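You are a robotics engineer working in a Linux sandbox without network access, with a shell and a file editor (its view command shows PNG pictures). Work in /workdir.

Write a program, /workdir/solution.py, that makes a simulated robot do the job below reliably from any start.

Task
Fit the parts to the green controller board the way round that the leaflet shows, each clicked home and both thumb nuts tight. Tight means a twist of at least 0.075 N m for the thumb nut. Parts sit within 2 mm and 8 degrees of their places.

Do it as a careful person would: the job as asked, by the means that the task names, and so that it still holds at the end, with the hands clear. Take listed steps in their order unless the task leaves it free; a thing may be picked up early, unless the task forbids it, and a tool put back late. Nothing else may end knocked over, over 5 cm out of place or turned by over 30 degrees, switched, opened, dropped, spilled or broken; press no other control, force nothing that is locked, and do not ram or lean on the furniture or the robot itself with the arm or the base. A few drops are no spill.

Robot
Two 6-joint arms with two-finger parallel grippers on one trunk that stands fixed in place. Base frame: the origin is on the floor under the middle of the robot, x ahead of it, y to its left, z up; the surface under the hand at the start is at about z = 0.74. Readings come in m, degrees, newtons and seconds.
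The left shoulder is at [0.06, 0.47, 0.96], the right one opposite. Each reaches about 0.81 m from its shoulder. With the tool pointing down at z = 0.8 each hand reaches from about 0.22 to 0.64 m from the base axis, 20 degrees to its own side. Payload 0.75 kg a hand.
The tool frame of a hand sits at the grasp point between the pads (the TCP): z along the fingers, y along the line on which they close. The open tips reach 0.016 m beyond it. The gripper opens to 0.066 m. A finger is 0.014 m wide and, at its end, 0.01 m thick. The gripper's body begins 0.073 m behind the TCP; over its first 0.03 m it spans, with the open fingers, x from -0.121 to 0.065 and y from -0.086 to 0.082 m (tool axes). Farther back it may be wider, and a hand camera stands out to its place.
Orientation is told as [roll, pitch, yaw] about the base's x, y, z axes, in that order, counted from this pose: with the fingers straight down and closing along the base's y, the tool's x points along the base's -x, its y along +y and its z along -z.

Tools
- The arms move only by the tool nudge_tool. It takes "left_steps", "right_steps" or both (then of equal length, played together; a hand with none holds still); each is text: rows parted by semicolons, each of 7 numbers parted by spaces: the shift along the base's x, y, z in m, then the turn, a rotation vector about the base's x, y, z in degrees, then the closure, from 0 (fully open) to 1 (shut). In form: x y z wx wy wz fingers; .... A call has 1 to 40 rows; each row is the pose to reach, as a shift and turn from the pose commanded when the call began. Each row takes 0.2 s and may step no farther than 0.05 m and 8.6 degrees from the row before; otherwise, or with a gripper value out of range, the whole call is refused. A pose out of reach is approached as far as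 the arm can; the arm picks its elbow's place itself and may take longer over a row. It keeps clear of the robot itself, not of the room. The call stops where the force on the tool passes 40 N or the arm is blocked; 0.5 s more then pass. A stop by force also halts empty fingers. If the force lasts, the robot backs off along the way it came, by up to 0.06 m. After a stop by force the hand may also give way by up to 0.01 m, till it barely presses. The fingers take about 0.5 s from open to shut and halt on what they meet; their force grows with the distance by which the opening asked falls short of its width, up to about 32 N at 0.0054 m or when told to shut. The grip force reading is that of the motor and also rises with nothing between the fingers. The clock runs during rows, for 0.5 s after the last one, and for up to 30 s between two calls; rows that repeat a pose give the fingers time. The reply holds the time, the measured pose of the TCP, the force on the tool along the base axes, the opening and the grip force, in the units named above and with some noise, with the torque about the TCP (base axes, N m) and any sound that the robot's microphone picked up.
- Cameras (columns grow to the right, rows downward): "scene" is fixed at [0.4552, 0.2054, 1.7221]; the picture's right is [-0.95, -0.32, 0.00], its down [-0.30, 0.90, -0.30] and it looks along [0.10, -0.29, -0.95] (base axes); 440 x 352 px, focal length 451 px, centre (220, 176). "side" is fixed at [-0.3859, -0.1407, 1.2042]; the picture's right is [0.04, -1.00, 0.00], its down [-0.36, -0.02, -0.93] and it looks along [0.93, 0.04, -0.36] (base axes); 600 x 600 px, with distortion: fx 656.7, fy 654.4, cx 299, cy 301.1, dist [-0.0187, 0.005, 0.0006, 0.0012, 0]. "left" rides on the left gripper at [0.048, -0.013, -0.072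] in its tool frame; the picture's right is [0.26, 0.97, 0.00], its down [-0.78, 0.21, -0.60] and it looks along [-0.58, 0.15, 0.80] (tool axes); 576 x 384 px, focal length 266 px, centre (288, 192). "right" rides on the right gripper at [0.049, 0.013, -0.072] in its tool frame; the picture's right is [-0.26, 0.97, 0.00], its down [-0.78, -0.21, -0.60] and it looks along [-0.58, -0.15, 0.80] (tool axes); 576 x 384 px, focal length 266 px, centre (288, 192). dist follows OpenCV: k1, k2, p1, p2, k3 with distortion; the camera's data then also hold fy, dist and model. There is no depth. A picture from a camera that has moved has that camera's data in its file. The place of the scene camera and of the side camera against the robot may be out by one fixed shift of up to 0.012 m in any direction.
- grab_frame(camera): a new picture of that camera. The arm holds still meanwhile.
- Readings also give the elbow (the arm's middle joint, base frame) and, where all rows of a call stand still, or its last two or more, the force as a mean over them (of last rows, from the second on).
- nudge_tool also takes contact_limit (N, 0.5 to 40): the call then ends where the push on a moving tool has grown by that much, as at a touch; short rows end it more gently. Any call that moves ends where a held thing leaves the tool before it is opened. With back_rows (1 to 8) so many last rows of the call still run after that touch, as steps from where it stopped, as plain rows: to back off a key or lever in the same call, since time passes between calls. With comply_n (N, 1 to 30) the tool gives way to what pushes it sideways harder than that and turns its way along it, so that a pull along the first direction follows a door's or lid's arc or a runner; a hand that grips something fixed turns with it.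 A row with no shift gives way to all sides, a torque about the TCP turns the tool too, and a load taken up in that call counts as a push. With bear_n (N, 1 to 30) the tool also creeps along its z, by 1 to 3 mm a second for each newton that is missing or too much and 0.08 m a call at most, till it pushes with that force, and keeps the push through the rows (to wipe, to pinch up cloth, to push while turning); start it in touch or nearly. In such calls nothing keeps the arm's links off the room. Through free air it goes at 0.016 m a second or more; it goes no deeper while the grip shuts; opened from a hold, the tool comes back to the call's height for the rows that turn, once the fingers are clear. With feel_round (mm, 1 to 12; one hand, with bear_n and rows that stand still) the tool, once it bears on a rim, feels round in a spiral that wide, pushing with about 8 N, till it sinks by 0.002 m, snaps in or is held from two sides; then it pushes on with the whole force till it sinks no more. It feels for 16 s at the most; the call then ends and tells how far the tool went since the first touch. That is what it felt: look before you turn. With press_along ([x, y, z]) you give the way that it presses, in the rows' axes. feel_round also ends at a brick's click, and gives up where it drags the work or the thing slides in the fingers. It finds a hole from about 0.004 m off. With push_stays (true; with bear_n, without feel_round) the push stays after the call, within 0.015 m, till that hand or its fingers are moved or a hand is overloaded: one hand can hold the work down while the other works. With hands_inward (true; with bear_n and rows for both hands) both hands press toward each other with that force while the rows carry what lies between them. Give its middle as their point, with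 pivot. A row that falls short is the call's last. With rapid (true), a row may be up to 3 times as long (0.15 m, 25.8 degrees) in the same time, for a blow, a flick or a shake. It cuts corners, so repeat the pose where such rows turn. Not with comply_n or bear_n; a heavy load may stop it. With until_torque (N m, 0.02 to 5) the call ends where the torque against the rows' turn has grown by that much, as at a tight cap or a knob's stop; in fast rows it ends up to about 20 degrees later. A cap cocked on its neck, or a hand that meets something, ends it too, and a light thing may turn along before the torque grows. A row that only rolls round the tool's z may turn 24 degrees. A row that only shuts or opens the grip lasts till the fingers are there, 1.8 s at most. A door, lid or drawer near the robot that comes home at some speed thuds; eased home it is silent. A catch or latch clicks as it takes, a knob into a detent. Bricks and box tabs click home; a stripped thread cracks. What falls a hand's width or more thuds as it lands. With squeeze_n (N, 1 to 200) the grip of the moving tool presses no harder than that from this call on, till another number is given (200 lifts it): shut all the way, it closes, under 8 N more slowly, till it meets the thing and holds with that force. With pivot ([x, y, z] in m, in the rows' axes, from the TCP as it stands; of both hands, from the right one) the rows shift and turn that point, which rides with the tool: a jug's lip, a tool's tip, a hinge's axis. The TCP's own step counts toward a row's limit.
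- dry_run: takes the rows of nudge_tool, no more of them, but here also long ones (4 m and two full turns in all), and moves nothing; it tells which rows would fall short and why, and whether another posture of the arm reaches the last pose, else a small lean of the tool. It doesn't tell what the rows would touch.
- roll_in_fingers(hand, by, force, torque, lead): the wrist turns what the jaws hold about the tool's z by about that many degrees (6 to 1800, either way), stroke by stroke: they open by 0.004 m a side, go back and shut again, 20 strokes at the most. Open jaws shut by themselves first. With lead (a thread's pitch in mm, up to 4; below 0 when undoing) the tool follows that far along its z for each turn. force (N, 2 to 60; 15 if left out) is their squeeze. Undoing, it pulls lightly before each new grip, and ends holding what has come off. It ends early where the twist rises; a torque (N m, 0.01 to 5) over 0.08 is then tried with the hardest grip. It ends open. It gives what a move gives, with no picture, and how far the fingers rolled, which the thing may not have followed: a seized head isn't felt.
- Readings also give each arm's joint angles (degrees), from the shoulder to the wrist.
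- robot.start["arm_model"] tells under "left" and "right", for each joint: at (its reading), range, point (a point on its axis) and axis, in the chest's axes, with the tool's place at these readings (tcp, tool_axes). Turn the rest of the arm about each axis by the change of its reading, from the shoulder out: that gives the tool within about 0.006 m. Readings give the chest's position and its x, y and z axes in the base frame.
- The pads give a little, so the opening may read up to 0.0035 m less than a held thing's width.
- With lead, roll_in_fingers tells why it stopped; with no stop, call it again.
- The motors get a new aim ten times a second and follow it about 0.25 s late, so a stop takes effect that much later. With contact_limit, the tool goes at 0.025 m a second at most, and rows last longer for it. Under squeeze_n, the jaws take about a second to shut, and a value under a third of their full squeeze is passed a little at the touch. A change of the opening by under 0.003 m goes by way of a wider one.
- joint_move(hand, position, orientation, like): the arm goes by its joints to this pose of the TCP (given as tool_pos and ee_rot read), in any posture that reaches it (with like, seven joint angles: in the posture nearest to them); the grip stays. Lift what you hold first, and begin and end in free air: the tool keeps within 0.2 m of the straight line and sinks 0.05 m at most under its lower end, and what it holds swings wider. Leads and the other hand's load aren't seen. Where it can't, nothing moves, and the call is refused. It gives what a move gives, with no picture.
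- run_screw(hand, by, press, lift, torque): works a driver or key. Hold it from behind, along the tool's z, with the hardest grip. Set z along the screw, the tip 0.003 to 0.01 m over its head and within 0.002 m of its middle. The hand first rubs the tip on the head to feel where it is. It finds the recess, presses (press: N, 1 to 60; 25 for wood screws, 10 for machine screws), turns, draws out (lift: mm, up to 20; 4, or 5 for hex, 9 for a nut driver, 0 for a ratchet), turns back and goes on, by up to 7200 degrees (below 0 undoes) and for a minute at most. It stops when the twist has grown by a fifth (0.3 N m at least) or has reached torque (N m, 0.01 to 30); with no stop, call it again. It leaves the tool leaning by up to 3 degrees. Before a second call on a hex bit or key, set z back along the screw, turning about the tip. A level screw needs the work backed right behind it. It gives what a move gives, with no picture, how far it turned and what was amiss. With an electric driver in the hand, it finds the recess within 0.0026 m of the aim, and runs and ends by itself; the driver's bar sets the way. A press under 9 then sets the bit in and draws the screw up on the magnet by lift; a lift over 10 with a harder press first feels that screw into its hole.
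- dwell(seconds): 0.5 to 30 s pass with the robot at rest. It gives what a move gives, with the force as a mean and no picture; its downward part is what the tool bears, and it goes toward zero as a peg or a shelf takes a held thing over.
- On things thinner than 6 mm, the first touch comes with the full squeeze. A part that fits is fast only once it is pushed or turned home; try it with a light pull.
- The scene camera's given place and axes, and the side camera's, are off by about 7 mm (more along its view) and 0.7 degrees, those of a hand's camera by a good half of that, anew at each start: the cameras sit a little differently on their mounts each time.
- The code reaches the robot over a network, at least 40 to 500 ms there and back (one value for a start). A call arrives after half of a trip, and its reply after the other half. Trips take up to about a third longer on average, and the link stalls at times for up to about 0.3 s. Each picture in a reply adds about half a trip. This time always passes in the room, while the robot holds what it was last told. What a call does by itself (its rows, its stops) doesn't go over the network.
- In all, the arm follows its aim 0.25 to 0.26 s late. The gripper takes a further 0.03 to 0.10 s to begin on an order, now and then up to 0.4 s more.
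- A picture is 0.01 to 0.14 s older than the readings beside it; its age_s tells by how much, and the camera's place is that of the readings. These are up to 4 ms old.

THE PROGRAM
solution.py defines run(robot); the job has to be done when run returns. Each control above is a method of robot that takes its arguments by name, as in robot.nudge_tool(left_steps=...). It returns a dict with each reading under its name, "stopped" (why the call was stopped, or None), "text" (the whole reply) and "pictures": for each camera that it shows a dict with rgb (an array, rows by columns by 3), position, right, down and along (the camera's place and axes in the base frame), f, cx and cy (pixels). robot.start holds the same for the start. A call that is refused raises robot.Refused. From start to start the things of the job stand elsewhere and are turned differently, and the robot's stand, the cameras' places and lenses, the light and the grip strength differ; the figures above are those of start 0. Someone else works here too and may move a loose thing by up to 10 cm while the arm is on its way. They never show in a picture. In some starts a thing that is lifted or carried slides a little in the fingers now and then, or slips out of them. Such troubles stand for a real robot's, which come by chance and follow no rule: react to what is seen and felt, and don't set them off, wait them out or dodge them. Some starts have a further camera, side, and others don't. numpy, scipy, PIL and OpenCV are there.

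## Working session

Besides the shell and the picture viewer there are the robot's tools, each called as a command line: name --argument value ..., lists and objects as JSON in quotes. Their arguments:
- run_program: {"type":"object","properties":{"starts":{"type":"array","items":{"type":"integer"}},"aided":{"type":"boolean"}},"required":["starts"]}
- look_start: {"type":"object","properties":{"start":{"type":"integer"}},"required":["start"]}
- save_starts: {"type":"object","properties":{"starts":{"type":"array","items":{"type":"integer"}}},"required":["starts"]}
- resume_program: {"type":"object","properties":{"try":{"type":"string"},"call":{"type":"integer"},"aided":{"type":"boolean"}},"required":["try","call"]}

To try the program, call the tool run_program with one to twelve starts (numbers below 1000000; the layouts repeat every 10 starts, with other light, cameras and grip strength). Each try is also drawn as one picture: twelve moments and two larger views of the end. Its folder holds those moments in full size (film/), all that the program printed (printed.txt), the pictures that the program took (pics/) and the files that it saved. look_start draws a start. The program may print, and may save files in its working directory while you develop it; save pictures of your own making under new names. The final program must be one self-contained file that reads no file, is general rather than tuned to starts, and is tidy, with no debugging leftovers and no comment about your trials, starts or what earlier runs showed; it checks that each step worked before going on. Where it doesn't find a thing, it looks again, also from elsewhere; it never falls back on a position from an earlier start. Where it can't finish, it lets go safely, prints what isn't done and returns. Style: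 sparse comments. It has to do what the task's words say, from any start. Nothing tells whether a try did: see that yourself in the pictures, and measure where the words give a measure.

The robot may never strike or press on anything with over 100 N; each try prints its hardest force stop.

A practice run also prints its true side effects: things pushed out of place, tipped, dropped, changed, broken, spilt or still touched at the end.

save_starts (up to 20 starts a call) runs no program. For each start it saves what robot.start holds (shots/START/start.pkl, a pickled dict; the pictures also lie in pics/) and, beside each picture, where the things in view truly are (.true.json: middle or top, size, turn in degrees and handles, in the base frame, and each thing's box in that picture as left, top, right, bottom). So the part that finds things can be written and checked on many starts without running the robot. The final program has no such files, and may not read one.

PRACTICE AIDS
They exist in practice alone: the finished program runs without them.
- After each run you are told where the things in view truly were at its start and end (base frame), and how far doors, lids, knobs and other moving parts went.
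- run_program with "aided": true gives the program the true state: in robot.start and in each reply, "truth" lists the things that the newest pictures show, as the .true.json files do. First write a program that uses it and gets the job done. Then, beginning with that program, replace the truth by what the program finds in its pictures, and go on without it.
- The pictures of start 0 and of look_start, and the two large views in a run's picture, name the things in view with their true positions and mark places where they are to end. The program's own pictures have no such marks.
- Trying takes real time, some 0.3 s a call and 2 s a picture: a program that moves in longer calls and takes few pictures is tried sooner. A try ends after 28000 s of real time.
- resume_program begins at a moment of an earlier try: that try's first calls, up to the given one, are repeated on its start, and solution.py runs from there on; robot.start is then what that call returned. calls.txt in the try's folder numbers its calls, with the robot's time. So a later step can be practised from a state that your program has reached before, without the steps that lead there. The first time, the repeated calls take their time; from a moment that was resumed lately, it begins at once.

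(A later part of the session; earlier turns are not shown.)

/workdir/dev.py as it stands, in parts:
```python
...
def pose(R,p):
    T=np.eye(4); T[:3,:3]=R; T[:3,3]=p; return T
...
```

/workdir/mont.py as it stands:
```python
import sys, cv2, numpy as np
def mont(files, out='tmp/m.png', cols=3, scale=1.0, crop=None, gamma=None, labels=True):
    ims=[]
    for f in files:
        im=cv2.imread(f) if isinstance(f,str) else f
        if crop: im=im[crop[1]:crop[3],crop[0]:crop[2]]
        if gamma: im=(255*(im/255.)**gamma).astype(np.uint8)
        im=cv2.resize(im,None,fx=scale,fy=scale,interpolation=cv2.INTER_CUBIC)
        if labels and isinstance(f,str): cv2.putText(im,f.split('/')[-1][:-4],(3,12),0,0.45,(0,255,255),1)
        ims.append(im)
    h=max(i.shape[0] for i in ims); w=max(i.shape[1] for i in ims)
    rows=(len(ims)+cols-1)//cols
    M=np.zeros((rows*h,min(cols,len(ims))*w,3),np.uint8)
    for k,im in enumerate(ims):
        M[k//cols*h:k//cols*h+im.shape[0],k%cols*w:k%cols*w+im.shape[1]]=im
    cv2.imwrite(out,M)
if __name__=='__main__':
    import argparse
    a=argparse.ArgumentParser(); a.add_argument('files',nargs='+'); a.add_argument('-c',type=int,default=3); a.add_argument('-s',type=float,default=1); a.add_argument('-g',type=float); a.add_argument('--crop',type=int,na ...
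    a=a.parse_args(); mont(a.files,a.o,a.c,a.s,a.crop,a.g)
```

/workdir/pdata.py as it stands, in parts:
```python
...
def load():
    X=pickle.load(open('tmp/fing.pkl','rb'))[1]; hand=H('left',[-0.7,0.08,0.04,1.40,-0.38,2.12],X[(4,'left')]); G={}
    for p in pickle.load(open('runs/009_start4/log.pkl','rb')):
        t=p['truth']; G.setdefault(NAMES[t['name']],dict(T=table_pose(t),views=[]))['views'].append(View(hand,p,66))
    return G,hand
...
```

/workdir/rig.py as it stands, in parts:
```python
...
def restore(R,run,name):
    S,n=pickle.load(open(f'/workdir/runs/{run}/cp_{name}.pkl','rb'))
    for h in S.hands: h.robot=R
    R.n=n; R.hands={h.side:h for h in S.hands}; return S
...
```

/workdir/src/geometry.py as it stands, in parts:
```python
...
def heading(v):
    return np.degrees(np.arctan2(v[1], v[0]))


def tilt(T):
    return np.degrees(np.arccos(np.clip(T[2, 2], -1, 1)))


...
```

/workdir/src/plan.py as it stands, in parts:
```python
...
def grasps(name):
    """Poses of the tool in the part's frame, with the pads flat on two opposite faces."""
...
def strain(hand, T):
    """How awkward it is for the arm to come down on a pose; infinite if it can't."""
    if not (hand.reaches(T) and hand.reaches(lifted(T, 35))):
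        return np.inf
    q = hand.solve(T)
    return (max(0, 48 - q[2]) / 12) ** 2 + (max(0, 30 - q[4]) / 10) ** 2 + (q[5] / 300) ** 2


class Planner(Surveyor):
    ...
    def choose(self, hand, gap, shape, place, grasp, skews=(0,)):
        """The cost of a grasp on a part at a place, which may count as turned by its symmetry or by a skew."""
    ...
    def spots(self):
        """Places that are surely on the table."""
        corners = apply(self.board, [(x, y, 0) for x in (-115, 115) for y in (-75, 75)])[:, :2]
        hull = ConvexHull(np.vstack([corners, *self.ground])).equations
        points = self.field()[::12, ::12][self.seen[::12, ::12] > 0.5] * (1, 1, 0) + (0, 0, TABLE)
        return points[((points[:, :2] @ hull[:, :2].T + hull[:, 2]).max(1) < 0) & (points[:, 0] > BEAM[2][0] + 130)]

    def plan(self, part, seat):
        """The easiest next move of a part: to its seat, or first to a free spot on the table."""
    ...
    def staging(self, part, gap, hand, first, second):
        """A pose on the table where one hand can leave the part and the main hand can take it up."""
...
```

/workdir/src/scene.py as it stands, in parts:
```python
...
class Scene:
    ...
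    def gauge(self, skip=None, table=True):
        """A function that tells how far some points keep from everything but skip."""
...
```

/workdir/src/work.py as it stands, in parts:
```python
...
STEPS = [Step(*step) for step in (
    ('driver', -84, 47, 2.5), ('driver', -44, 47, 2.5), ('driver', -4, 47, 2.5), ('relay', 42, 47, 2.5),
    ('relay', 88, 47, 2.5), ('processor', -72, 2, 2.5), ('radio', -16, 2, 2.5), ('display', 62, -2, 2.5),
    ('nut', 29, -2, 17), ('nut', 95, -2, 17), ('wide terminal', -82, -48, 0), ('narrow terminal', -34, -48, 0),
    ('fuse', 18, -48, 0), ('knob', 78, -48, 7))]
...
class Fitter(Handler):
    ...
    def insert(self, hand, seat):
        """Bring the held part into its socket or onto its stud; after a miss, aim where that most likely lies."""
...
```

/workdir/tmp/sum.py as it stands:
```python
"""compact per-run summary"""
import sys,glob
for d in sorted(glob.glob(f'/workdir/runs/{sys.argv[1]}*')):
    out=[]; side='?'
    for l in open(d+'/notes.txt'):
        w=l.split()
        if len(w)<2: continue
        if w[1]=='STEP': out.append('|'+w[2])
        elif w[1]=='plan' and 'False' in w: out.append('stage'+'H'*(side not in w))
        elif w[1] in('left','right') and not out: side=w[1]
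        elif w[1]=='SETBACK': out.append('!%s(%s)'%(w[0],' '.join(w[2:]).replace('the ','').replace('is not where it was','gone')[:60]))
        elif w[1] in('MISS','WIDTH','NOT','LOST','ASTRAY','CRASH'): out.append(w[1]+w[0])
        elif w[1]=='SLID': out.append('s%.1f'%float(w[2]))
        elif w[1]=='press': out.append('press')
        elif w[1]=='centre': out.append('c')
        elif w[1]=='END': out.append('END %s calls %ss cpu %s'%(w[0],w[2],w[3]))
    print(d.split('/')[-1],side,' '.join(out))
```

```bash
cd /workdir; ls runs | tail -30; ls -la runs/029_start43 | head -40; ls runs/029_start43/pics | wc -l; ls runs/029_start43/pics | head -20; ls runs/029_start42/pics | wc -l; du -sh runs/029_start42/*; python tmp/sum.py 029
```

```text
018_start20
018_start30
019_start21
019_start24
020_start21
021_start21
022_start21
023_start21
024_start21
025_start32
025_start33
025_start35
025_start36
025_start37
025_start38
026_start33
027_start37
028_start32
028_start35
028_start37
029_start40
029_start41
029_start42
029_start43
029_start44
029_start45
029_start46
029_start47
029_start48
029_start49
total 11548
drwxr-xr-x  2 agent agent    4096 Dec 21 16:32 .
drwxr-xr-x 63 agent agent    4096 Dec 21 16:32 ..
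-rw-r--r--  1 agent agent   36136 Jan  1  1970 calls.txt
-rw-r--r--  1 agent agent  455428 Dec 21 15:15 cp_0.pkl
-rw-r--r--  1 agent agent  455276 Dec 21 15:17 cp_1.pkl
-rw-r--r--  1 agent agent  828040 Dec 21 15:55 cp_10.pkl
-rw-r--r--  1 agent agent  828056 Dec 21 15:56 cp_11.pkl
-rw-r--r--  1 agent agent  828082 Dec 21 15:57 cp_12.pkl
-rw-r--r--  1 agent agent  828083 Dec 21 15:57 cp_13.pkl
-rw-r--r--  1 agent agent  455285 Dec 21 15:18 cp_2.pkl
-rw-r--r--  1 agent agent  828084 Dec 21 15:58 cp_3.pkl
-rw-r--r--  1 agent agent  826804 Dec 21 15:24 cp_4.pkl
-rw-r--r--  1 agent agent  828086 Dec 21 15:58 cp_5.pkl
-rw-r--r--  1 agent agent  828109 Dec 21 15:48 cp_6.pkl
-rw-r--r--  1 agent agent  827943 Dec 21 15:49 cp_7.pkl
-rw-r--r--  1 agent agent  827958 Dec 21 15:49 cp_8.pkl
-rw-r--r--  1 agent agent  828008 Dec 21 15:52 cp_9.pkl
-rw-r--r--  1 agent agent 1235542 Jan  1  1970 film.png
-rw-r--r--  1 agent agent   13531 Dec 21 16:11 notes.txt
-rw-r--r--  1 agent agent      52 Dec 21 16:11 printed.txt
-rw-r--r--  1 agent agent     106 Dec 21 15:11 solution.py
0
0
24K	runs/029_start42/calls.txt
452K	runs/029_start42/cp_0.pkl
448K	runs/029_start42/cp_1.pkl
812K	runs/029_start42/cp_10.pkl
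812K	runs/029_start42/cp_11.pkl
812K	runs/029_start42/cp_12.pkl
812K	runs/029_start42/cp_13.pkl
448K	runs/029_start42/cp_2.pkl
448K	runs/029_start42/cp_3.pkl
448K	runs/029_start42/cp_4.pkl
812K	runs/029_start42/cp_5.pkl
460K	runs/029_start42/cp_6.pkl
812K	runs/029_start42/cp_7.pkl
812K	runs/029_start42/cp_8.pkl
812K	runs/029_start42/cp_9.pkl
1.2M	runs/029_start42/film.png
34M	runs/029_start42/log.pkl
12K	runs/029_start42/notes.txt
4.0K	runs/029_start42/printed.txt
4.0K	runs/029_start42/solution.py
029_start40 right |0 |1 |2 stage |3 s2.1 |4 |5 stageH |6 |7 |8 c |9 stage c c c !661(arm stopped short: stopped in row 7 (right hand): held thing) c |10 |11 |12 stage |13 !842(knob gone) !863(knob gone) !890(knob gone) END 925 calls 1378s cpu 164
029_start41 right |0 |1 |2 stageH s2.0 s2.3 |3 |4 |5 s3.0 |6 stage !302(fingers did not get round radio) stage |7 |8 c c |9 stageH stage c c c |10 !679(wide terminal is out of reach) !683(wide terminal is out of reach) stageH s2.8 |11 |12 |13 END 899 calls 1341s cpu 200
029_start42 right |0 |1 |2 stage |3 |4 |5 stageH !405(there is no room to press processor home) !405(there is no room to press processor home) !405(there is no room to press processor home) !405(there is no room to press processor home) !405(there is no room to press processor home) !405(there is no room to press processor home) !405(there is no room to press processor home) |6 s2.9 |7 |8 stage c c c c |9 stage c c c |10 |11 |12 |13 |5 !1024(there is no room to press processor home) !1024(there is no room to press processor home) !1024(there is no room to press processor home) !1024(there is no room to press processor home) !1024(there is no room to press processor home) !1024(there is no room to press processor home) !1024(there is no room to press processor home) !1024(there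 is no room to press processor home) !1024(there is no room to press processor home) !1024(there is no room to press processor home) END 1025 calls 1428s cpu 151
029_start43 right |0 |1 s2.4 |2 stageH |3 !240(relay gone) stage !269(it found no way there; nothing moved) stage !301(arm stopped short: out of reach) stage !335(arm stopped short: out of reach) stage s6.0 s3.8 !441(there is no room to press relay home) !441(there is no room to press relay home) !441(there is no room to press relay home) !441(there is no room to press relay home) |4 |5 stage !517(arm stopped short: stopped in row 15 (right hand): held thin) LOST518 !532(processor gone) !550(processor gone) !573(processor gone) !609(processor gone) !624(processor gone) !672(processor gone) !693(processor gone) !720(processor gone) !741(processor gone) |6 |7 s3.1 |8 c c c |9 c c |10 |11 |12 |13 |3 !1417(there is no room to press relay home) !1417(there is no room to press relay home) !1417(there is no room to press relay home) !1417(there is no room to press relay home) !1417(there is no room to press relay home) !1417(there is no room to press relay home) !1417(there is no room to press relay home) !1417(there is no room to press relay home) !1417(there is no room to press relay home) !1417(there is no room to press relay home) |5 !1439(processor gone) !1449(processor gone) !1473(processor gone) !1490(processor is out of reach) !1490(processor is out of reach) !1502(processor is out of reach) !1548(processor gone) !1563(processor gone) !1581(processor is out of reach) !1581(processor is out of reach) END 1582 calls 2596s cpu 1016
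029_start44 left |0 |1 |2 !157(driver gone) |3 |4 stage |5 |6 |7 |8 c c c c c |9 c c c |10 |11 |12 s1.6 |13 END 878 calls 1206s cpu 131
029_start45 left |0 |1 |2 |3 |4 !390(relay gone) stage MISS495 MISS508 MISS521 MISS535 !535(row 1 steps farther than a row can; nothing moved) |5 |6 |7 |8 c c !787(arm stopped short: stopped in row 7 (left hand): held thing ) c c |9 c c c c c |10 |11 |12 s1.4 |13 !1063(knob gone) !1076(knob gone) s1.4 END 1128 calls 1443s cpu 193
029_start46 right |0 |1 stageH |2 stage |3 |4 |5 stage |6 !482(row 1 steps farther than a row can; nothing moved) |7 stageH |8 stage c c c c c c c |9 stage c |10 stage |11 stage s1.5 stage stage !1073(fingers did not get round narrow terminal) stage s2.5 |12 |13 END 1212 calls 1962s cpu 182
029_start47 left |0 |1 |2 |3 |4 |5 !321(there is no room to press processor home) !321(there is no room to press processor home) !321(there is no room to press processor home) !321(there is no room to press processor home) !321(there is no room to press processor home) !321(there is no room to press processor home) !321(there is no room to press processor home) !321(there is no room to press processor home) !321(there is no room to press processor home) |6 |7 |8 c c c c |9 stage c c |10 |11 |12 |13 !795(knob gone) |5 !834(there is no room to press processor home) !834(there is no room to press processor home) !834(there is no room to press processor home) !834(there is no room to press processor home) !834(there is no room to press processor home) !834(there is no room to press processor home) !834(there is no room to press processor home) !834(there is no room to press processor home) !834(there is no room to press processor home) !834(there is no room to press processor home) END 835 calls 1295s cpu 118
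029_start48 right |0 |1 |2 stage !159(fingers did not get round driver) stage |3 |4 |5 stage |6 stageH s2.8 |7 |8 MISS505 c c c |9 c c |10 |11 |12 |13 END 848 calls 1435s cpu 164
029_start49 right |0 |1 |2 stageH s1.6 |3 |4 stage s4.2 |5 stageH s1.4 stageH |6 |7 stageH |8 c c c |9 c c c |10 |11 |12 |13 END 869 calls 1228s cpu 135ls: cannot access 'runs/029_start43/pics': No such file or directory
ls: cannot access 'runs/029_start43/pics': No such file or directory
ls: cannot access 'runs/029_start42/pics': No such file or directory
```

```bash
cd /workdir; sed -n '/STEP 3/,/STEP 6/p' runs/029_start43/notes.txt | cut -c1-150 | head -120; sed -n 262,272p runs/029_start43/calls.txt | cut -c1-220
```

```text
211 STEP 3 relay
240 inspect relay 378 0.19 [8.3 3.5 -105.0]
240 SETBACK the relay is not where it was
255 inspect relay 415 0.66 [0.2 -0.1 2.2]
267 plan relay right False 12 36 [186.0 -317.3 755.3]
269 SETBACK it found no way there; nothing moved
284 inspect relay 378 0.65 [0.6 -0.4 1.1]
297 plan relay right False 16 36 [186.3 -317.9 755.3]
301 SETBACK the arm stopped short: out of reach
317 inspect relay 359 0.61 [-0.2 -0.0 -0.6]
331 plan relay right False 22 54 [186.1 -317.8 755.3]
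335 SETBACK the arm stopped short: out of reach
352 inspect relay 561 0.74 [-0.3 0.4 0.2]
366 plan relay right False 24 30 [186.1 -317.4 755.3]
370   sight 163 0.67 [0.5 -0.4 -0.6]
379   down [0.1 -0.1 0.2] 0.69
380   sight 197 0.72 [-0.0 0.4 0.0]
381   width -1.00 0.60
382   hand 179 0.46 4.10
385   hand 242 0.12 -5.00
385 SLID 6.00
389   set down [1.0 1.6 -0.2]
404 inspect relay 404 0.65 [-22.0 1.9 -179.5]
411 plan relay right True 0.30 0.00 [346.9 -313.6 755.3]
416   sight 439 0.59 [1.5 -0.3 -1.6]
420   down [-0.5 0.4 -0.2] -1.97
421   sight 456 0.57 [0.8 -0.3 -0.7]
422   width -0.90 -2.74
423   hand 368 0.61 -0.70
426   hand 329 0.51 1.80
426 SLID 3.84
426   board 44 [-0.1 0.2 -0.1 0.2 0.1 -0.0]
430   over [-0.9 0.1 -0.9] [0.0 0.0 0.0]
431     in [-0.1 0.2 3.9] 4.50
432     0 [-0.7 0.5 2.6] 9.80 False
433     5 [-0.7 0.5 2.5] 9.80 False
434     5 [-0.7 0.5 2.4] 12 False
435     5 [-0.7 0.5 2.3] 17 False
436     5 [-0.8 0.5 2.2] 21 False
440   placed 1.05 0.63 [-2.8 0.8]
441 SETBACK there is no room to press the relay home
441 SETBACK there is no room to press the relay home
441 SETBACK there is no room to press the relay home
441 SETBACK there is no room to press the relay home
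441 STEP 4 relay
455 inspect relay 572 0.77 [-0.5 -0.1 3.2]
464 plan relay right True 0.53 6.00 [304.5 -81.2 755.3]
469   sight 515 0.75 [-0.1 -0.3 -0.3]
473   down [0.4 0.1 0.7] 0.24
474   sight 565 0.80 [-0.2 -0.1 -0.3]
475   width -1.30 0.53
476   hand 411 0.75 -0.00
479   hand 398 0.77 0.10
479   board 37 [-0.5 0.5 -0.3 0.1 0.1 -0.0]
488   over [-0.3 0.1 -0.7] [0.0 0.0 0.0]
489     in [0.6 0.3 5.7] 7.30
490     0 [0.4 0.2 3.7] 12 False
491     5 [0.5 0.0 2.8] 13 False
492     5 [0.7 0.1 0.4] 8.60 True
496   placed 1.21 0.85 [-0.0 0.3]
496 STEP 5 processor
501 inspect processor 681 0.74 [0.2 -0.4 0.5]
502 plan processor right False 21 42 [646.3 -73.9 747.0]
507   sight 370 0.58 [-0.2 -0.6 -0.2]
511   down [-0.0 0.2 -0.8] 0.50
512   sight 215 0.60 [0.5 -1.2 0.3]
513   width 2.10 0.76
514   hand 22 0.36 0.30
517 SETBACK the arm stopped short: stopped in row 15 (right hand): the held thing left the tool; the commanded pose is now the measured one
518 LOST
532 inspect processor 130 0.30 [3.8 3.5 -175.9]
532 SETBACK the processor is not where it was
543 inspect processor 312 0.39 [0.5 -3.1 -168.5]
547 plan processor right True 1.50 0.00 [357.0 -124.0 747.0]
550   sight 225 0.34 [0.3 1.3 -3.1]
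550 SETBACK the processor is not where it was
573 inspect processor 159 0.26 [-1.7 -0.4 179.3]
573 SETBACK the processor is not where it was
609 inspect processor 276 0.32 [0.9 2.6 2.1]
609 SETBACK the processor is not where it was
624 inspect processor 7.96 0.42 [-15.4 9.4 177.5]
624 SETBACK the processor is not where it was
672 inspect processor 254 0.30 [-1.3 3.9 1.2]
672 SETBACK the processor is not where it was
693 inspect processor 0.40 0.01 [14.8 -11.5 -2.8]
693 SETBACK the processor is not where it was
720 inspect processor 3.60 0.27 [10.7 6.8 1.3]
720 SETBACK the processor is not where it was
741 inspect processor 6.62 0.39 [14.2 -8.9 -4.8]
741 SETBACK the processor is not where it was
741 STEP 6 radio
1416 STEP 3 relay
1417 SETBACK there is no room to press the relay home
1417 SETBACK there is no room to press the relay home
1417 SETBACK there is no room to press the relay home
1417 SETBACK there is no room to press the relay home
1417 SETBACK there is no room to press the relay home
1417 SETBACK there is no room to press the relay home
1417 SETBACK there is no room to press the relay home
1417 SETBACK there is no room to press the relay home
1417 SETBACK there is no room to press the relay home
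1417 SETBACK there is no room to press the relay home
1417 STEP 5 processor
1423 inspect processor 309 0.36 [1.0 0.3 178.0]
1429 plan processor right True 0.44 0.00 [356.0 -122.5 747.0]
1434   sight 240 0.37 [0.6 -0.9 1.2]
1438   down [-0.2 -0.5 -0.0] -0.40
1439   sight 163 0.31 [0.7 -0.6 1.4]
1439 SETBACK the processor is not where it was
1449 inspect processor 312 0.33 [-1.3 -1.6 177.4]
1449 SETBACK the processor is not where it was
1473 inspect processor 158 0.33 [-1.8 0.3 177.6]
1473 SETBACK the processor is not where it was
1490 plan processor right True inf 3.00 [162.9 -479.4 747.0]
1490 SETBACK the processor is out of reach
1490 plan processor right True inf 3.00 [162.9 -479.4 747.0]
1490 SETBACK the processor is out of reach
1502 plan processor right True inf 3.00 [162.9 -479.4 747.0]
1502 SETBACK the processor is out of reach
1537 inspect processor 230 0.39 [1.1 -5.0 -175.0]
262 345.2 s dry_run
263 345.7 s dry_run
264 345.8 s dry_run
265 345.9 s dry_run
266 345.9 s dry_run
267 346.4 s dry_run
268 348.1 s nudge_tool
269 354.4 s nudge_tool
270 354.5 s dry_run
271 354.8 s dry_run
272 355.2 s dry_run
```

```bash
cd /workdir; cat vis.py tmp/p1.py; python - <<'E'
import pickle
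L=pickle.load(open('runs/029_start45/log.pkl','rb'))
import collections
c=collections.Counter(x['name'] for x in L['calls']); print(c)
import glob
seen=set()
for f in glob.glob('runs/02[6-9]*/log.pkl'):
    L=pickle.load(open(f,'rb'))
    for x in L['calls']:
        if x['name']=='dry_run':
            t=x['reply']['text']
            import re
            k=re.sub(r'[-\d.]+','#',t)
            if k not in seen: seen.add(k); print(f,x['n'],t[:600]); print()
E
```

```text
"""offline helpers"""
from rig import *
from hand import *
from mont import mont
class H:
    def __init__(s,side,off,d): s.side=side; s.offsets=np.array(off,float); s.mount_shift=np.array(d,float); s.sightings=[]
    mount=Hand.mount
def table_pose(t):
    sh=SHAPES[NAMES[t['name']]]; R=rz(t['yaw']); p=np.array(t['centre'])*1000-R@sh.centre; p[2]=740; return pose(R,p)
def view_of(p,hand=None): return View(hand or H(p['cam'],p['offsets'],p['mount_shift']),p,p.get('w',66))
def overlay(shape,T,view,camera=None,size=200,label='',both=False,extra=3):
    camera=view.camera if camera is None else camera
    P=Patch(view,camera,apply(T,shape.centre),shape.radius+extra,0.1); n=len(P.ticks)
    im=cv2.resize(P.rgb,(size,size),interpolation=cv2.INTER_CUBIC).clip(0); im=(255*(im/max(1.3,np.percentile(im,99))).clip(0,1)**0.7).astype(np.uint8)
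    t=((np.arange(size)+.5)/size*n-.5-P.half).astype(np.float32)*P.cell/P.distance
    d=shape.draw(inv(P.frame)@T,t,t); e=(np.abs(d-np.roll(d,1,0)).sum(2)+np.abs(d-np.roll(d,1,1)).sum(2))>0.035
    o=im.copy(); o[e]=(o[e]*0.45+np.array([140,140,0])).astype(np.uint8)
    out=np.hstack([im,o]) if both else o
    out=np.ascontiguousarray(out[::-1,::-1,::-1]); cv2.putText(out,label,(3,12),0,0.4,(0,0,255),1); return out
import sys; sys.path.insert(0,'/workdir'); sys.path.insert(0,'/workdir/tmp')
from vis import *
from plan import *
from lay import things
B={0:(512,-227,-135.3),1:(500,-210,-135),2:(500,-240,-135),3:(476,-194,-135.6),4:(526,207,-90),5:(524,203,-90.3),6:(582,-157,-135),7:(525,210,-90),8:(511,-227,-135),9:(530,-190,-135)}
SEATS=[('driver',-84,47,2.5),('driver',-44,47,2.5),('driver',-4,47,2.5),('relay',42,47,2.5),('relay',88,47,2.5),('processor',-72,2,2.5),('radio',-16,2,2.5),('display',62,-2,2.5),('nut',29,-2,17),('nut',95,-2,17),('wide terminal',-82,-48,0),('narrow terminal',-34,-48,0),('fuse',18,-48,0),('knob',78,-48,7)]
class R:
    start=pickle.load(open('/workdir/shots/0/start.pkl','rb'))
    def dry_run(**k): R.dry+=1; return {'text':''}
    dry=0
def scene(s):
    S=Planner(R); S.board=pose(rz(B[s][2]),(*B[s][:2],762.0)); S.main,S.helper=S.hands[::1 if B[s][2]>-100 else -1]
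    for t in things(s):
        if t['name']=='controller leaflet':
            c=np.array(t['centre'])*1000; S.leaflet=(pose(rz(t['yaw']),c)@pose(LEAFLET_LEAN,(0,-96.5,-133)),(-225,0,0),(225,100,300))
        elif t['name'] in NAMES: S.loose.append(Part(NAMES[t['name']],table_pose(t)))
    S.ground=[p.centre[:2] for p in S.loose]; S.seen=np.ones(FIELD.shape[:2]); return S
def lean_of(g): return round(180-tilt(g.hold))*int(np.sign(g.hold[2,0]+1e-9))*-1
if __name__=='__main__':
  for s in map(int,sys.argv[1:]):
    S=scene(s); t0=time.time(); out=[]
    for name,*p in SEATS:
        seat=S.board@pose(None,p)
        for k in range(3):
            c=[(S.plan(q,seat),q) for q in S.loose if q.name==name]
            if not c: out.append(name+' absent'); break
            pl,q=min(c,key=lambda c:c[0].cost)
            out.append('%s%s:%.1f/%d%s'%('' if pl.final else pl.hand.side[0].upper()+'>',name[:3],pl.cost,lean_of(pl.grasp),' @%s'%q.centre[:2].round() if pl.cost>20 else ''))
            if pl.cost==np.inf: S.loose.remove(q); break
            q.T=pl.goal
            if pl.final: S.loose.remove(q); S.placed[len(S.placed)]=q; break
    print(s,'%.0fs'%(time.time()-t0),' '.join(out),R.dry,flush=True)
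Counter({'nudge_tool': 713, 'dry_run': 274, 'joint_move': 8})
runs/029_start42/log.pkl 48 right hand would fall short: row 5, 6 (row 5: joint 6 at its end (1 is at the shoulder); short by 0.012 m and 71.0 degrees; another posture of the arm reaches the last pose)

runs/029_start42/log.pkl 51 every row is in reach

runs/029_start42/log.pkl 229 right hand would fall short: row 4, 5, 6 (row 4: joint 6 at its end (1 is at the shoulder); short by 0.018 m and 85.0 degrees; another posture of the arm reaches the last pose)

runs/029_start42/log.pkl 409 right hand would fall short: row 5, 6 (row 5: joint 6 at its end (1 is at the shoulder); short by 0.002 m and 13.0 degrees; no clear posture reaches the last pose from here; it does with the tool turned by [6.0, 13.0, 3.0] degrees about the base axes)

runs/029_start42/log.pkl 425 right hand would fall short: row 6 (row 6: the arm would meet the robot's body; short by 0.006 m and 0.0 degrees; no clear posture reaches the last pose from here; it does with the tool turned by [-14.0, 6.0, 0.0] degrees about the base axes)

runs/029_start47/log.pkl 63 left hand would fall short: row 5, 6 (row 5: joint 6 at its end (1 is at the shoulder); short by 0.011 m and 54.0 degrees; another posture of the arm reaches the last pose)

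runs/029_start47/log.pkl 107 left hand would fall short: row 4, 5, 6 (row 4: joint 6 at its end (1 is at the shoulder); short by 0.024 m and 93.0 degrees; another posture of the arm reaches the last pose)

runs/029_start47/log.pkl 160 left hand would fall short: row 6 (row 6: the arm would meet the robot's body; short by 0.01 m and 0.0 degrees; another posture of the arm reaches the last pose)

runs/029_start47/log.pkl 681 left hand would fall short: row 4, 5, 6 (row 4: joint 6 at its end (1 is at the shoulder); short by 0.019 m and 95.0 degrees; no clear posture reaches the last pose from here; it does with the tool turned by [-8.0, 12.0, -2.0] degrees about the base axes)

runs/029_start45/log.pkl 97 left hand would fall short: row 3, 4, 5, 6 (row 3: joint 6 at its end (1 is at the shoulder); short by 0.027 m and 151.0 degrees; another posture of the arm reaches the last pose)

runs/029_start45/log.pkl 163 left hand would fall short: row 6 (row 6: the arm would meet the robot's body; short by 0.02 m and 0.0 degrees; no clear posture reaches the last pose from here; it does with the tool turned by [-9.0, 10.0, -6.0] degrees about the base axes)

runs/029_start45/log.pkl 168 left hand would fall short: row 6 (row 6: the arm would meet the robot's body; short by 0.011 m and 0.0 degrees; no clear posture reaches the last pose from here)

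runs/029_start45/log.pkl 250 left hand would fall short: row 5, 6 (row 5: joint 6 at its end (1 is at the shoulder); short by 0.011 m and 39.0 degrees; no clear posture reaches the last pose from here; it does with the tool turned by [-13.0, 5.0, 5.0] degrees about the base axes)

runs/029_start40/log.pkl 179 right hand would fall short: row 6 (row 6: joint 6 at its end (1 is at the shoulder); short by 0.061 m and 77.0 degrees; another posture of the arm reaches the last pose)

runs/029_start40/log.pkl 871 right hand would fall short: row 6 (row 6: the arm would meet the robot's body; short by 0.088 m and 0.0 degrees; another posture of the arm reaches the last pose)

runs/029_start44/log.pkl 181 right hand would fall short: row 5 (row 5: the arm is stretched; short by 0.092 m and 261.0 degrees; another posture of the arm reaches the last pose)

runs/029_start44/log.pkl 304 left hand would fall short: row 6 (row 6: joint 6 at its end (1 is at the shoulder); short by 0.074 m and 94.0 degrees; another posture of the arm reaches the last pose)
```

```bash
cd /workdir; sed -n '/STEP 11/,/STEP 12/p' runs/029_start46/notes.txt | cut -c1-110 | grep -v -E "sight|    " ; echo; sed -n '/STEP 10/,/STEP 11/p' runs/029_start41/notes.txt | cut -c1-110 | grep -v -E "sight|    "; grep -h " plan " runs/029_*/notes.txt | awk '{print}' | grep False | cut -c1-90
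```

```text
986 STEP 11 narrow terminal
990 inspect narrow terminal 175 0.63 [-0.2 0.4 0.2]
990 plan narrow terminal right False 7.06 18 [459.9 33.8 751.5]
999   down [0.0 -0.0 -0.3] -0.04
1001   width -0.60 -0.07
1002   hand 122 0.48 -0.10
1005   hand 77 0.39 1.00
1005 SLID 1.51
1009   set down [0.8 0.3 0.7]
1017 inspect narrow terminal 175 0.60 [-0.1 -0.9 -0.2]
1017 plan narrow terminal right False 6.72 18 [510.6 -24.9 751.5]
1036   down [0.5 1.2 2.7] 0.05
1038   width -1.00 0.24
1039   hand 103 0.43 0.30
1042   hand 74 0.37 -0.60
1046   set down [-0.7 -0.4 -2.4]
1054 inspect narrow terminal 21 0.38 [-0.3 -2.0 -2.1]
1054 plan narrow terminal right False 6.37 12 [496.7 -44.4 751.5]
1073   down [1.9 0.6 3.4] -0.42
1073 SETBACK the fingers did not get round the narrow terminal
1077 inspect narrow terminal 152 0.55 [0.3 -0.1 -0.7]
1077 plan narrow terminal right False 7.02 12 [495.5 -44.1 751.5]
1086   down [0.3 -0.5 -1.3] -0.33
1088   width -0.80 -0.62
1089   hand 65 0.54 -1.00
1092   hand 44 0.55 -0.10
1096   set down [1.2 0.9 0.9]
1111 inspect narrow terminal 136 0.62 [0.3 -1.0 -0.9]
1118 plan narrow terminal right True 0.91 18 [338.4 -98.6 751.5]
1127   down [0.1 -0.1 0.3] -0.56
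1129   width -0.85 -0.06
1130   hand 145 0.46 -0.50
1133   hand 170 0.47 1.70
1133 SLID 2.51
1133   board 33 [0.2 0.4 -0.5 0.2 -0.1 -0.0]
1137   over [-0.1 -0.0 -0.8] [0.0 0.0 0.0]
1144   placed 1.14 0.53 [-0.7 0.4]
1144 STEP 12 fuse

674 STEP 10 wide terminal
679 inspect wide terminal 129 0.54 [-1.8 -0.4 -1.1]
679 plan wide terminal right True inf 3.00 [543.0 128.2 751.5]
679 SETBACK the wide terminal is out of reach
683 inspect wide terminal 242 0.74 [0.3 0.0 0.4]
683 plan wide terminal right True inf 3.00 [542.7 128.1 751.5]
683 SETBACK the wide terminal is out of reach
702 inspect wide terminal 151 0.60 [-0.1 0.5 -0.1]
702 plan wide terminal left False 10 6.00 [543.1 127.7 751.5]
711   down [-0.6 0.1 -0.5] -0.02
713   width -1.10 -0.08
714   hand 241 0.71 -0.90
717   hand 192 0.71 1.50
717 SLID 2.79
721   set down [0.6 -0.5 0.7]
730 inspect wide terminal 192 0.61 [3.1 -1.6 -0.2]
730 plan wide terminal right True 0.23 3.00 [418.9 -9.7 751.5]
737   down [0.3 0.0 -0.5] 0.36
739   width -1.05 -0.25
740   hand 210 0.59 0.30
743   hand 228 0.61 0.20
743   board 30 [0.8 -0.4 -0.2 -0.0 0.0 0.0]
747   over [0.3 0.5 0.3] [0.0 0.0 0.0]
754   placed 1.20 0.67 [-0.4 0.4]
754 STEP 11 narrow terminal
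116 plan driver right False 7.97 30 [528.7 9.1 751.0]
306 plan processor left False 20 48 [624.9 18.0 747.0]
529 plan nut right False 9.91 42 [559.1 46.2 746.6]
757 plan fuse right False 28 36 [580.6 -12.6 751.0]
126 plan driver left False 12 30 [568.6 37.7 751.0]
283 plan radio right False 14 36 [627.5 -63.5 751.5]
306 plan radio right False 18 36 [627.3 -63.1 751.5]
501 plan nut left False 11 12 [535.0 77.6 746.6]
528 plan nut right False 6.89 24 [491.2 22.8 746.6]
702 plan wide terminal left False 10 6.00 [543.1 127.7 751.5]
150 plan driver right False 10 42 [676.3 -138.9 751.0]
344 plan processor left False 12 18 [566.7 91.0 747.0]
527 plan nut right False 6.99 24 [547.5 -33.5 746.6]
683 plan nut right False 9.00 36 [575.4 10.5 746.6]
145 plan driver left False 11 0.00 [505.4 123.3 751.0]
267 plan relay right False 12 36 [186.0 -317.3 755.3]
297 plan relay right False 16 36 [186.3 -317.9 755.3]
331 plan relay right False 22 54 [186.1 -317.8 755.3]
366 plan relay right False 24 30 [186.1 -317.4 755.3]
502 plan processor right False 21 42 [646.3 -73.9 747.0]
279 plan relay left False 10 42 [535.6 -52.2 755.3]
440 plan relay left False 10 24 [444.4 -59.2 755.3]
102 plan driver left False 14 30 [643.3 133.6 751.0]
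182 plan driver right False 12 36 [490.0 80.8 751.0]
367 plan processor right False 8.03 6.00 [503.8 -76.6 747.0]
543 plan display left False 15 36 [582.0 74.2 748.0]
605 plan nut right False 7.04 18 [530.6 -34.0 746.6]
781 plan nut right False 9.25 36 [517.1 55.0 746.6]
923 plan wide terminal right False 7.73 12 [473.3 -29.8 751.5]
990 plan narrow terminal right False 7.06 18 [459.9 33.8 751.5]
1017 plan narrow terminal right False 6.72 18 [510.6 -24.9 751.5]
1054 plan narrow terminal right False 6.37 12 [496.7 -44.4 751.5]
1077 plan narrow terminal right False 7.02 12 [495.5 -44.1 751.5]
520 plan nut left False 8.66 30 [465.1 -69.7 746.6]
140 plan driver right False 12 42 [638.0 -62.9 751.0]
163 plan driver right False 16 42 [637.9 -63.0 751.0]
285 plan processor right False 21 42 [660.0 -130.8 747.0]
363 plan radio left False 10 3.00 [517.6 110.0 751.5]
132 plan driver left False 11 18 [555.2 92.3 751.0]
240 plan relay right False 28 36 [566.9 -60.9 755.3]
300 plan processor left False 13 30 [616.6 85.2 747.0]
327 plan processor left False 13 18 [548.7 69.1 747.0]
447 plan display left False 11 18 [516.1 13.5 748.0]
```

```bash
cd /workdir; cat > tmp/q1.py <<'E'
import sys; sys.path.insert(0,'/workdir')
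from vis import *
import work
from work import *
class R:
    def dry_run(s,**k): return {'text':'every row is in reach'}
S=restore(R(),sys.argv[1],sys.argv[2])
step=STEPS[int(sys.argv[2])]; seat=S.board@pose(None,step[1:])
for p in S.loose: print(p.name,p.centre,round(p.score),round(p.share,2),round(heading(p.T[:3,0])))
print('leaflet',S.leaflet[0][:3,3],S.leaflet[1:], 'spots',len(S.spots()))
for p in S.loose:
    if p.name==step.name:
        pl=S.plan(p,seat); print(pl.cost,pl.hand.side,pl.final)
        gap=S.gauge(p)
        for h in S.hands:
            print(h.side,[round(S.choose(h,gap,p.shape,p.T,g,range(-40,41,10)).cost,1) for g in grasps(p.name)])
E
python tmp/q1.py 029_start41 10
```

```text
narrow terminal [ 304.05 -366.23  751.55] 215 0.78 -173
wide terminal [541.54 126.88 751.55] 387 0.69 -149
knob [ 324.77 -190.09  748.5 ] 110 0.78 0
relay [321.21 -18.72 755.27] 122 0.44 -140
leaflet [ 575.81 -286.53  739.99] ((np.float64(-162.0), 0, 0), (np.float64(288.0), 100, 300)) spots 98
inf right True
left [np.float64(1.7), inf, inf, np.float64(1.1), np.float64(0.3), np.float64(0.2), np.float64(0.2), np.float64(0.2), np.float64(0.3), np.float64(1.0), np.float64(4.0), np.float64(10.0), np.float64(19.1), np.float64(19.2), np.float64(19.6), np.float64(36.4), inf, inf, inf, np.float64(0.3), inf, inf, inf, inf, inf, inf, inf, inf, np.float64(1.4), np.float64(0.1), np.float64(0.1), np.float64(0.1), np.float64(0.1), np.float64(0.1), np.float64(0.6), np.float64(1.0), np.float64(2.5), np.float64(8.9), np.float64(0.7), inf, inf, inf, inf, np.float64(35.5), np.float64(20.1), np.float64(10.4), np.float64(4.5), np.float64(1.3), np.float64(0.4), np.float64(0.1), np.float64(0.1), np.float64(0.2), np.float64(0.2), np.float64(0.2), np.float64(0.3), np.float64(0.4), np.float64(0.7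), np.float64(4.6), inf, inf, np.float64(1.6), np.float64(0.4), np.float64(0.3), np.float64(0.3), np.float64(0.3), np.float64(0.3), np.float64(0.9), inf, inf, inf, inf, inf, inf, inf, inf, inf]
right [inf, inf, inf, inf, inf, inf, inf, inf, inf, inf, inf, inf, inf, inf, inf, inf, inf, inf, inf, inf, inf, inf, inf, inf, inf, inf, inf, inf, inf, inf, inf, inf, inf, inf, inf, inf, inf, inf, inf, inf, inf, inf, inf, inf, inf, inf, inf, inf, inf, inf, inf, inf, inf, inf, inf, inf, inf, inf, inf, inf, inf, inf, inf, inf, inf, inf, inf, inf, inf, inf, inf, inf, inf, inf, inf, inf]
```

```bash
cd /workdir; cat >> tmp/q1.py <<'E'
p=[p for p in S.loose if p.name==step.name][0]
gap=S.gauge(p)
fits=[S.choose(S.main,gap,p.shape,seat,g) for g in grasps(p.name)]
fit=min(fits,key=lambda f:f.cost+f.grasp.cost); print('fit',fit.cost,180-tilt(fit.grasp.hold))
pick=min((S.choose(S.helper,gap,p.shape,p.T,g,range(-40,41,10)) for g in grasps(p.name)),key=lambda k:k.cost+k.grasp.cost); print('pick',pick.cost,180-tilt(pick.grasp.hold))
print(S.staging(p,gap,S.helper,pick.grasp,fit.grasp))
apart=S.gauge(p,table=False)
for s in S.spots():
    free=apart(s[None]+(0,0,5))-p.shape.radius
    if free>10: print(s[:2].round(),round(free),round(min(strain(S.helper,pose(rz(y),s)@pick.grasp.hold) for y in range(0,360,20)),1),end='; ')
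print(np.array(S.ground).round())
E
python tmp/q1.py 029_start41 10 | tail -n +9
```

```text
fit 0.12309834600368363 3.000000000000057
pick 0.08077376872662877 6.0
(inf, None)
[542. 108.] 175 0.1; [525.  91.] 159 0.0; [508.  74.] 145 0.0; [542.  75.] 141 inf; [525.  58.] 125 inf; [508.  41.] 112 inf; [491.  24.] 102 inf; [474.   7.] 96 inf; [458. -10.] 95 inf; [441. -27.] 88 inf; [559.  58.] 125 inf; [542.  41.] 107 inf; [525.  24.] 92 inf; [508.   7.] 80 inf; [491. -10.] 72 inf; [475. -27.] 71 inf; [458. -44.] 71 inf; [441. -61.] 71 inf; [424. -78.] 71 inf; [407. -95.] 71 inf; [ 390. -112.] 69 inf; [ 373. -129.] 45 inf; [ 356. -146.] 21 inf; [576.  41.] 112 inf; [559.  24.] 92 inf; [542.   7.] 73 inf; [525. -10.] 58 inf; [508. -27.] 49 inf; [492. -44.] 47 inf; [475. -61.] 47 inf; [458. -78.] 47 inf; [441. -95.] 47 inf; [ 424. -112.] 47 inf; [ 407. -129.] 47 inf; [ 390. -146.] 46 inf; [ 373. -163.] 23 inf; [576.   7.] 80 inf; [559. -10.] 58 inf; [542. -27.] 40 inf; [525. -44.] 26 inf; [509. -61.] 23 inf; [492. -78.] 23 inf; [475. -95.] 23 inf; [ 458. -112.] 23 inf; [ 441. -129.] 23 inf; [ 424. -146.] 23 inf; [ 407. -163.] 23 inf; [ 390. -180.] 23 inf; [ 373. -197.] 20 inf; [ 339. -231.] 13 inf; [ 322. -248.] 30 inf; [593. -10.] 72 inf; [576. -27.] 49 inf; [559. -44.] 26 inf; [ 339. -265.] 19 inf; [ 322. -282.] 41 inf; [610. -27.] 71 inf; [593. -44.] 47 inf; [576. -61.] 23 inf; [ 356. -282.] 15 inf; [ 339. -299.] 39 inf; [ 322. -316.] 27 inf; [610. -61.] 47 inf; [593. -78.] 23 inf; [ 373. -299.] 15 inf; [ 356. -316.] 39 inf; [ 339. -333.] 23 inf; [627. -78.] 47 inf; [610. -95.] 23 inf; [ 390. -316.] 15 inf; [ 373. -333.] 39 inf; [ 356. -350.] 32 inf; [ 627. -112.] 23 inf; [ 407. -333.] 15 inf; [ 390. -350.] 39 inf; [ 424. -350.] 15 inf; [[ 533.   76.]
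 [ 628.  -63.]
 [ 465. -120.]
 [ 409. -356.]
 [ 340. -236.]
 [ 507.  -45.]
 [ 445. -162.]
 [ 485.   17.]
 [ 567.   36.]
 [ 304. -366.]
 [ 394.  -88.]
 [ 542.  127.]
 [ 325. -190.]]
```

```bash
cd /workdir; for s in 40 45 46; do sed -n '/STEP 9/,/STEP 10/p' runs/029_start$s/notes.txt | grep -E "strokes|grip|True|False|SETB|centre" | grep -v plan| cut -c1-100 | awk '{$1=$1};1' | tr '\n' ';' | cut -c1-1500; echo; echo; done; python - <<'E'
import glob,re
for f in sorted(glob.glob('runs/029*/notes.txt')):
    out=[];cur=None
    for l in open(f):
        w=l.split()
        if len(w)>1 and w[1]=='strokes': a,b=float(w[-2]),float(w[-1]); out.append('| %d..%d'%(a,b))
        m=re.match(r'\d+\s{6,}(\d+) (True|False) (\S+) (\S+)',l)
        if m and m[2]=='True': out.append('%d'%(int(m[1])-(b-float(m[3]))))
    print(f[5:16],' '.join(out))
E
```

```text
586 strokes 0.00 [25.0 28.1 103.2 0.1 47.6 1.5] -150 150;595 centre [0.2 0.3 1.0];597 grip 16 [0.2 0.2 -1.1];599 300 False 150 -0.05;603 grip 16 [0.1 0.0 -1.0];605 600 False 150 0.01;609 grip 16 [0.3 0.1 -1.6];611 900 False 150 0.09;619 centre [0.5 -0.5 0.6];621 grip 16 [-0.3 -0.1 -0.8];623 1200 False 150 0.06;627 grip 15 [-0.8 -0.0 -0.7];629 1500 False 150 0.12;633 grip 16 [-0.4 0.3 -1.2];635 1800 False 150 0.05;639 grip 16 [-0.4 0.4 -1.5];642 2100 True 131 0.02;651 centre [0.2 -0.0 0.5];653 grip 16 [-0.3 0.2 -0.5];655 2400 True -136 0.04;659 grip 16 [-1.0 0.3 -0.3];661 SETBACK the arm stopped short: stopped in row 7 (right hand): the held thing left the tool; the;662 strokes 0.00 [25.0 28.1 103.2 0.1 47.6 1.5] -150 150;671 centre [0.6 0.3 1.1];673 grip 16 [-0.3 -0.4 -1.2];675 2700 True -138 -0.02;679 grip 16 [-0.2 -0.3 -1.1];


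844 0 [0.3 -0.2 0.9] 8.00 False;845 5 [0.3 -0.2 0.9] 6.50 False;846 5 [0.3 -0.1 0.8] 11 False;855 strokes 1.50 [-38.1 58.8 43.9 -0.1 75.6 -1.0] -150 150;865 centre [-0.3 -0.1 -0.3];867 grip 16 [-0.0 -0.1 1.4];869 300 False 150 0.03;873 grip 15 [-0.4 0.2 -1.2];875 600 False 150 0.03;879 grip 16 [-0.1 0.4 0.8];881 900 False 150 0.02;885 grip 16 [-0.7 0.3 -0.5];887 1200 False 150 0.06;905 centre [0.9 -0.6 2.3];907 grip 16 [-0.5 1.3 -1.9];909 1500 True -106 0.01;917 centre [0.5 -0.1 -0.4];919 grip 16 [-0.4 0.6 0.2];921 1800 False 150 0.06;929 centre [-0.3 0.2 -1.4];931 grip 16 [-0.1 -0.0 1.1];933 2100 False 150 0.07;937 grip 16 [-0.3 0.1 -0.8];940 2400 True 95 -0.02;959 centre [-0.4 0.3 -1.7];961 grip 16 [-0.4 0.3 1.1];


852 strokes 0.00 [28.2 43.6 73.5 1.1 62.6 -0.3] -150 150;866 centre [-0.3 -0.7 -0.2];868 grip 16 [0.1 0.6 0.0];870 300 False 150 0.10;874 grip 16 [-0.2 0.6 -0.2];876 600 False 150 0.03;880 grip 16 [0.1 0.6 -0.3];882 900 False 150 0.05;886 grip 16 [0.1 0.4 -0.2];888 1200 False 150 0.02;892 grip 16 [-0.1 0.7 -0.7];894 1500 False 150 0.04;898 grip 16 [0.1 0.3 -0.7];900 1800 False 150 0.04;904 grip 16 [1.5 0.5 -0.7];906 2100 False 150 0.18;910 grip 16 [1.0 0.4 -0.3];912 2400 True -146 -0.06;916 grip 16 [0.8 0.5 -0.4];


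029_start40 | -150..150 2118 | -150..150 2081 2114 | -150..150 2412
029_start41 | -150..150 2110 | -150..150 2090 2146
029_start42 | -150..150 2078 2130 | -150..150 2104
029_start43 | -150..150 2116 | -150..150 1998 2228
029_start44 | -150..150 2079 2139 | -150..150 2120
029_start45 | -150..150 2084 2117 | -150..150 2529 | -150..150 1244 2345
029_start46 | -150..150 2111 | -150..150 2104
029_start47 | -150..150 2103 | -150..150 2112
029_start48 | -150..150 2078 2158 | -150..150 2075 2122
029_start49 | -150..150 2116 | -150..150 2121
```

```bash
cd /workdir; grep -n -E "SETB|LOST|left the" -B8 -A6 runs/028_start35/notes.txt | cut -c1-130 | head -70; grep -l "left the tool" runs/*/notes.txt runs/*/printed.txt 2>/dev/null; cat shots/0/pics/000_scene.true.json | head -c 1200
```

```text
runs/029_start40/notes.txt
runs/029_start43/notes.txt
runs/029_start45/notes.txt
runs/023_start21/printed.txt
{"time_s": 0.0, "things": [{"name": "driver module", "centre": [0.571, -0.091, 0.751], "size": [0.021, 0.016, 0.022], "yaw": 170.0, "tilt": 0, "foot_top_z": [0.74, 0.762], "box": [206, 173, 217, 183]}, {"name": "driver module", "centre": [0.4, -0.215, 0.751], "size": [0.021, 0.016, 0.022], "yaw": 17.0, "tilt": 0, "foot_top_z": [0.74, 0.762], "box": [292, 149, 301, 157]}, {"name": "driver module", "centre": [0.532, 0.009, 0.751], "size": [0.021, 0.016, 0.022], "yaw": 62.0, "tilt": 0, "foot_top_z": [0.74, 0.762], "box": [208, 218, 220, 228]}, {"name": "plug-in relay", "centre": [0.337, -0.103, 0.755], "size": [0.028, 0.013, 0.031], "yaw": 34.0, "tilt": 0, "foot_top_z": [0.74, 0.771], "box": [304, 197, 319, 203]}, {"name": "plug-in relay", "centre": [0.285, -0.196, 0.755], "size": [0.028, 0.013, 0.031], "yaw": -133.0, "tilt": 0, "foot_top_z": [0.74, 0.771], "box": [336, 166, 351, 179]},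 {"name": "processor module", "centre": [0.626, 0.021, 0.747], "size": [0.046, 0.019, 0.014], "yaw": 58.0, "tilt": 0, "foot_top_z": [0.74, 0.754], "box": [162, 206, 183, 225]}, {"name": "radio module", "centre": [0.453, -0.097, 0.751], "size": [0.022, 0.017, 0.023], "yaw": -53.0, "tilt": 0, "foot_top_z"
```

```bash
cd /workdir; cat runs/028_start35/notes.txt | cut -c1-130 | tail -50; cat runs/028_start35/printed.txt | tail -5
```

```text
513   sight 205 0.56 [0.0 0.2 0.0]
514   width -0.80 [-0.8 0.2 0.6 -0.0 -0.2 -0.0]
515   hand 158 0.44 [-0.9 0.0 -0.1]
518   hand 181 0.46 [-0.0 0.0 0.4]
518   board None [0.0 0.0 0.0 0.0 0.0 -0.0]
527   over [0.3 -0.7 0.5]
528     in [0.2 -0.5 0.4] 5.90
529     on [0.2 -0.4 0.3] 10
532     pull -0.50 -11
533     pull 0.81 -3.50
534     pull 0.81 -9.70
540   strokes 1.50 [-38.1 59.0 43.5 0.2 75.8 -1.1] -150 150
550   centre [-0.8 0.1 -0.4]
552    grip 16 [-0.7 -1.9 3.1]
553       150 0.03
554       300 0.04
558    grip 16 [-0.8 -1.3 0.2]
559       450 0.02
560       600 0.06
564    grip 16 [-0.4 -1.8 -0.0]
565       750 0.00
566       900 0.10
570    grip 15 [-0.6 -0.8 -0.2]
571       1050 0.06
572       1200 0.06
576    grip 15 [-0.7 -1.6 0.4]
577       1350 0.04
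578       1500 0.06
582    grip 16 [-0.7 -1.6 0.6]
583       1650 0.04
584       1800 0.03
588    grip 16 [-0.7 -1.5 0.3]
589       1950 0.03
590       2100 0.01
594    grip 16 [-0.7 -1.0 -4.0]
595       2250 0.08
596       2400 0.09
600    grip 16 [-0.3 -1.8 -0.6]
601       2550 0.11
602       2700 0.11
606    grip 16 [-0.6 -1.3 -0.3]
607       2850 0.08
608       3000 0.10
612    grip 16 [-0.7 -1.6 -0.5]
613       3150 0.06
614       3300 0.09
618    grip 16 [-0.6 -1.0 0.4]
619       3450 0.09
620       3600 0.06
622 NOT HOME nut
```

```bash
cd /workdir; cat runs/028_start35/notes.txt | cut -c1-110 | head -42
```

```text
41 left [0.0 0.1 -0.3 -0.2 0.4 1.1] [4.6 1.6 -0.7 -0.4 -0.3 -0.1] [523.8 202.9 762.5] -90
54 nut:273 fus:272 pro:615 rad:331 nut:263 nar:192 wid:387 rel:707 dis:811 rel:764 dri:93 dri:116 kno:95
54 STEP 3 relay
57 inspect relay 544 0.78 [-0.0 -0.3 1.1]
57 plan relay left True 1.82 30 [444.6 -59.2 755.5]
62   sight 719 0.79 [0.0 -0.2 0.1]
76   down [0.6 -0.2 0.1]
77   sight 749 0.79 [-0.2 -0.2 -0.3]
78   width -1.30 [-0.0 -0.1 0.6 -0.1 -0.2 0.1]
79   hand 612 0.69 [0.2 0.0 -0.1]
82   hand 613 0.77 [-0.2 0.0 -0.3]
82   board 25 [-0.5 -0.4 0.1 0.2 0.2 0.1]
96   over [1.0 -0.8 1.9]
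97     in [1.8 0.7 4.7] 5.20
98     0 [1.8 0.9 4.4] 8.40 False
99 [([0.573, 0.159, 0.785], -91.0, 1)]
100     5 [1.8 1.1 4.3] 11 False
101 [([0.573, 0.159, 0.785], -91.0, 1)]
102     5 [1.8 1.3 4.1] 14 False
103 [([0.573, 0.159, 0.785], -91.0, 1)]
104     5 [1.7 1.6 3.8] 17 False
105 [([0.573, 0.16, 0.784], -91.0, 1)]
106     5 [1.6 1.5 3.8] 18 False
107 [([0.573, 0.16, 0.784], -91.0, 1)]
108     5 [1.5 1.4 3.6] 24 False
109 [([0.573, 0.16, 0.784], -91.0, 1)]
110     5 [1.6 1.4 3.3] 28 False
111 [([0.573, 0.16, 0.784], -91.0, 1)]
112     5 [1.6 1.0 2.9] 30 False
113 [([0.573, 0.16, 0.784], -91.0, 1)]
113 MISS
116   hand 625 0.79 [-0.3 0.0 -0.5]
116   board 25 [-0.5 -0.5 0.1 0.2 0.2 0.1]
125   over [-0.8 -0.7 -0.4]
126     in [-0.5 0.7 4.7] 4.30
127     0 [-0.5 0.8 4.4] 9.50 False
128 [([0.573, 0.162, 0.785], -90.0, 1)]
129     5 [-0.5 1.1 3.8] 12 False
130 [([0.573, 0.162, 0.785], -90.0, 2)]
131     5 [-0.6 1.3 3.7] 14 False
132 [([0.573, 0.162, 0.784], -90.0, 2)]
133     5 [-0.6 1.3 3.5] 18 False
```

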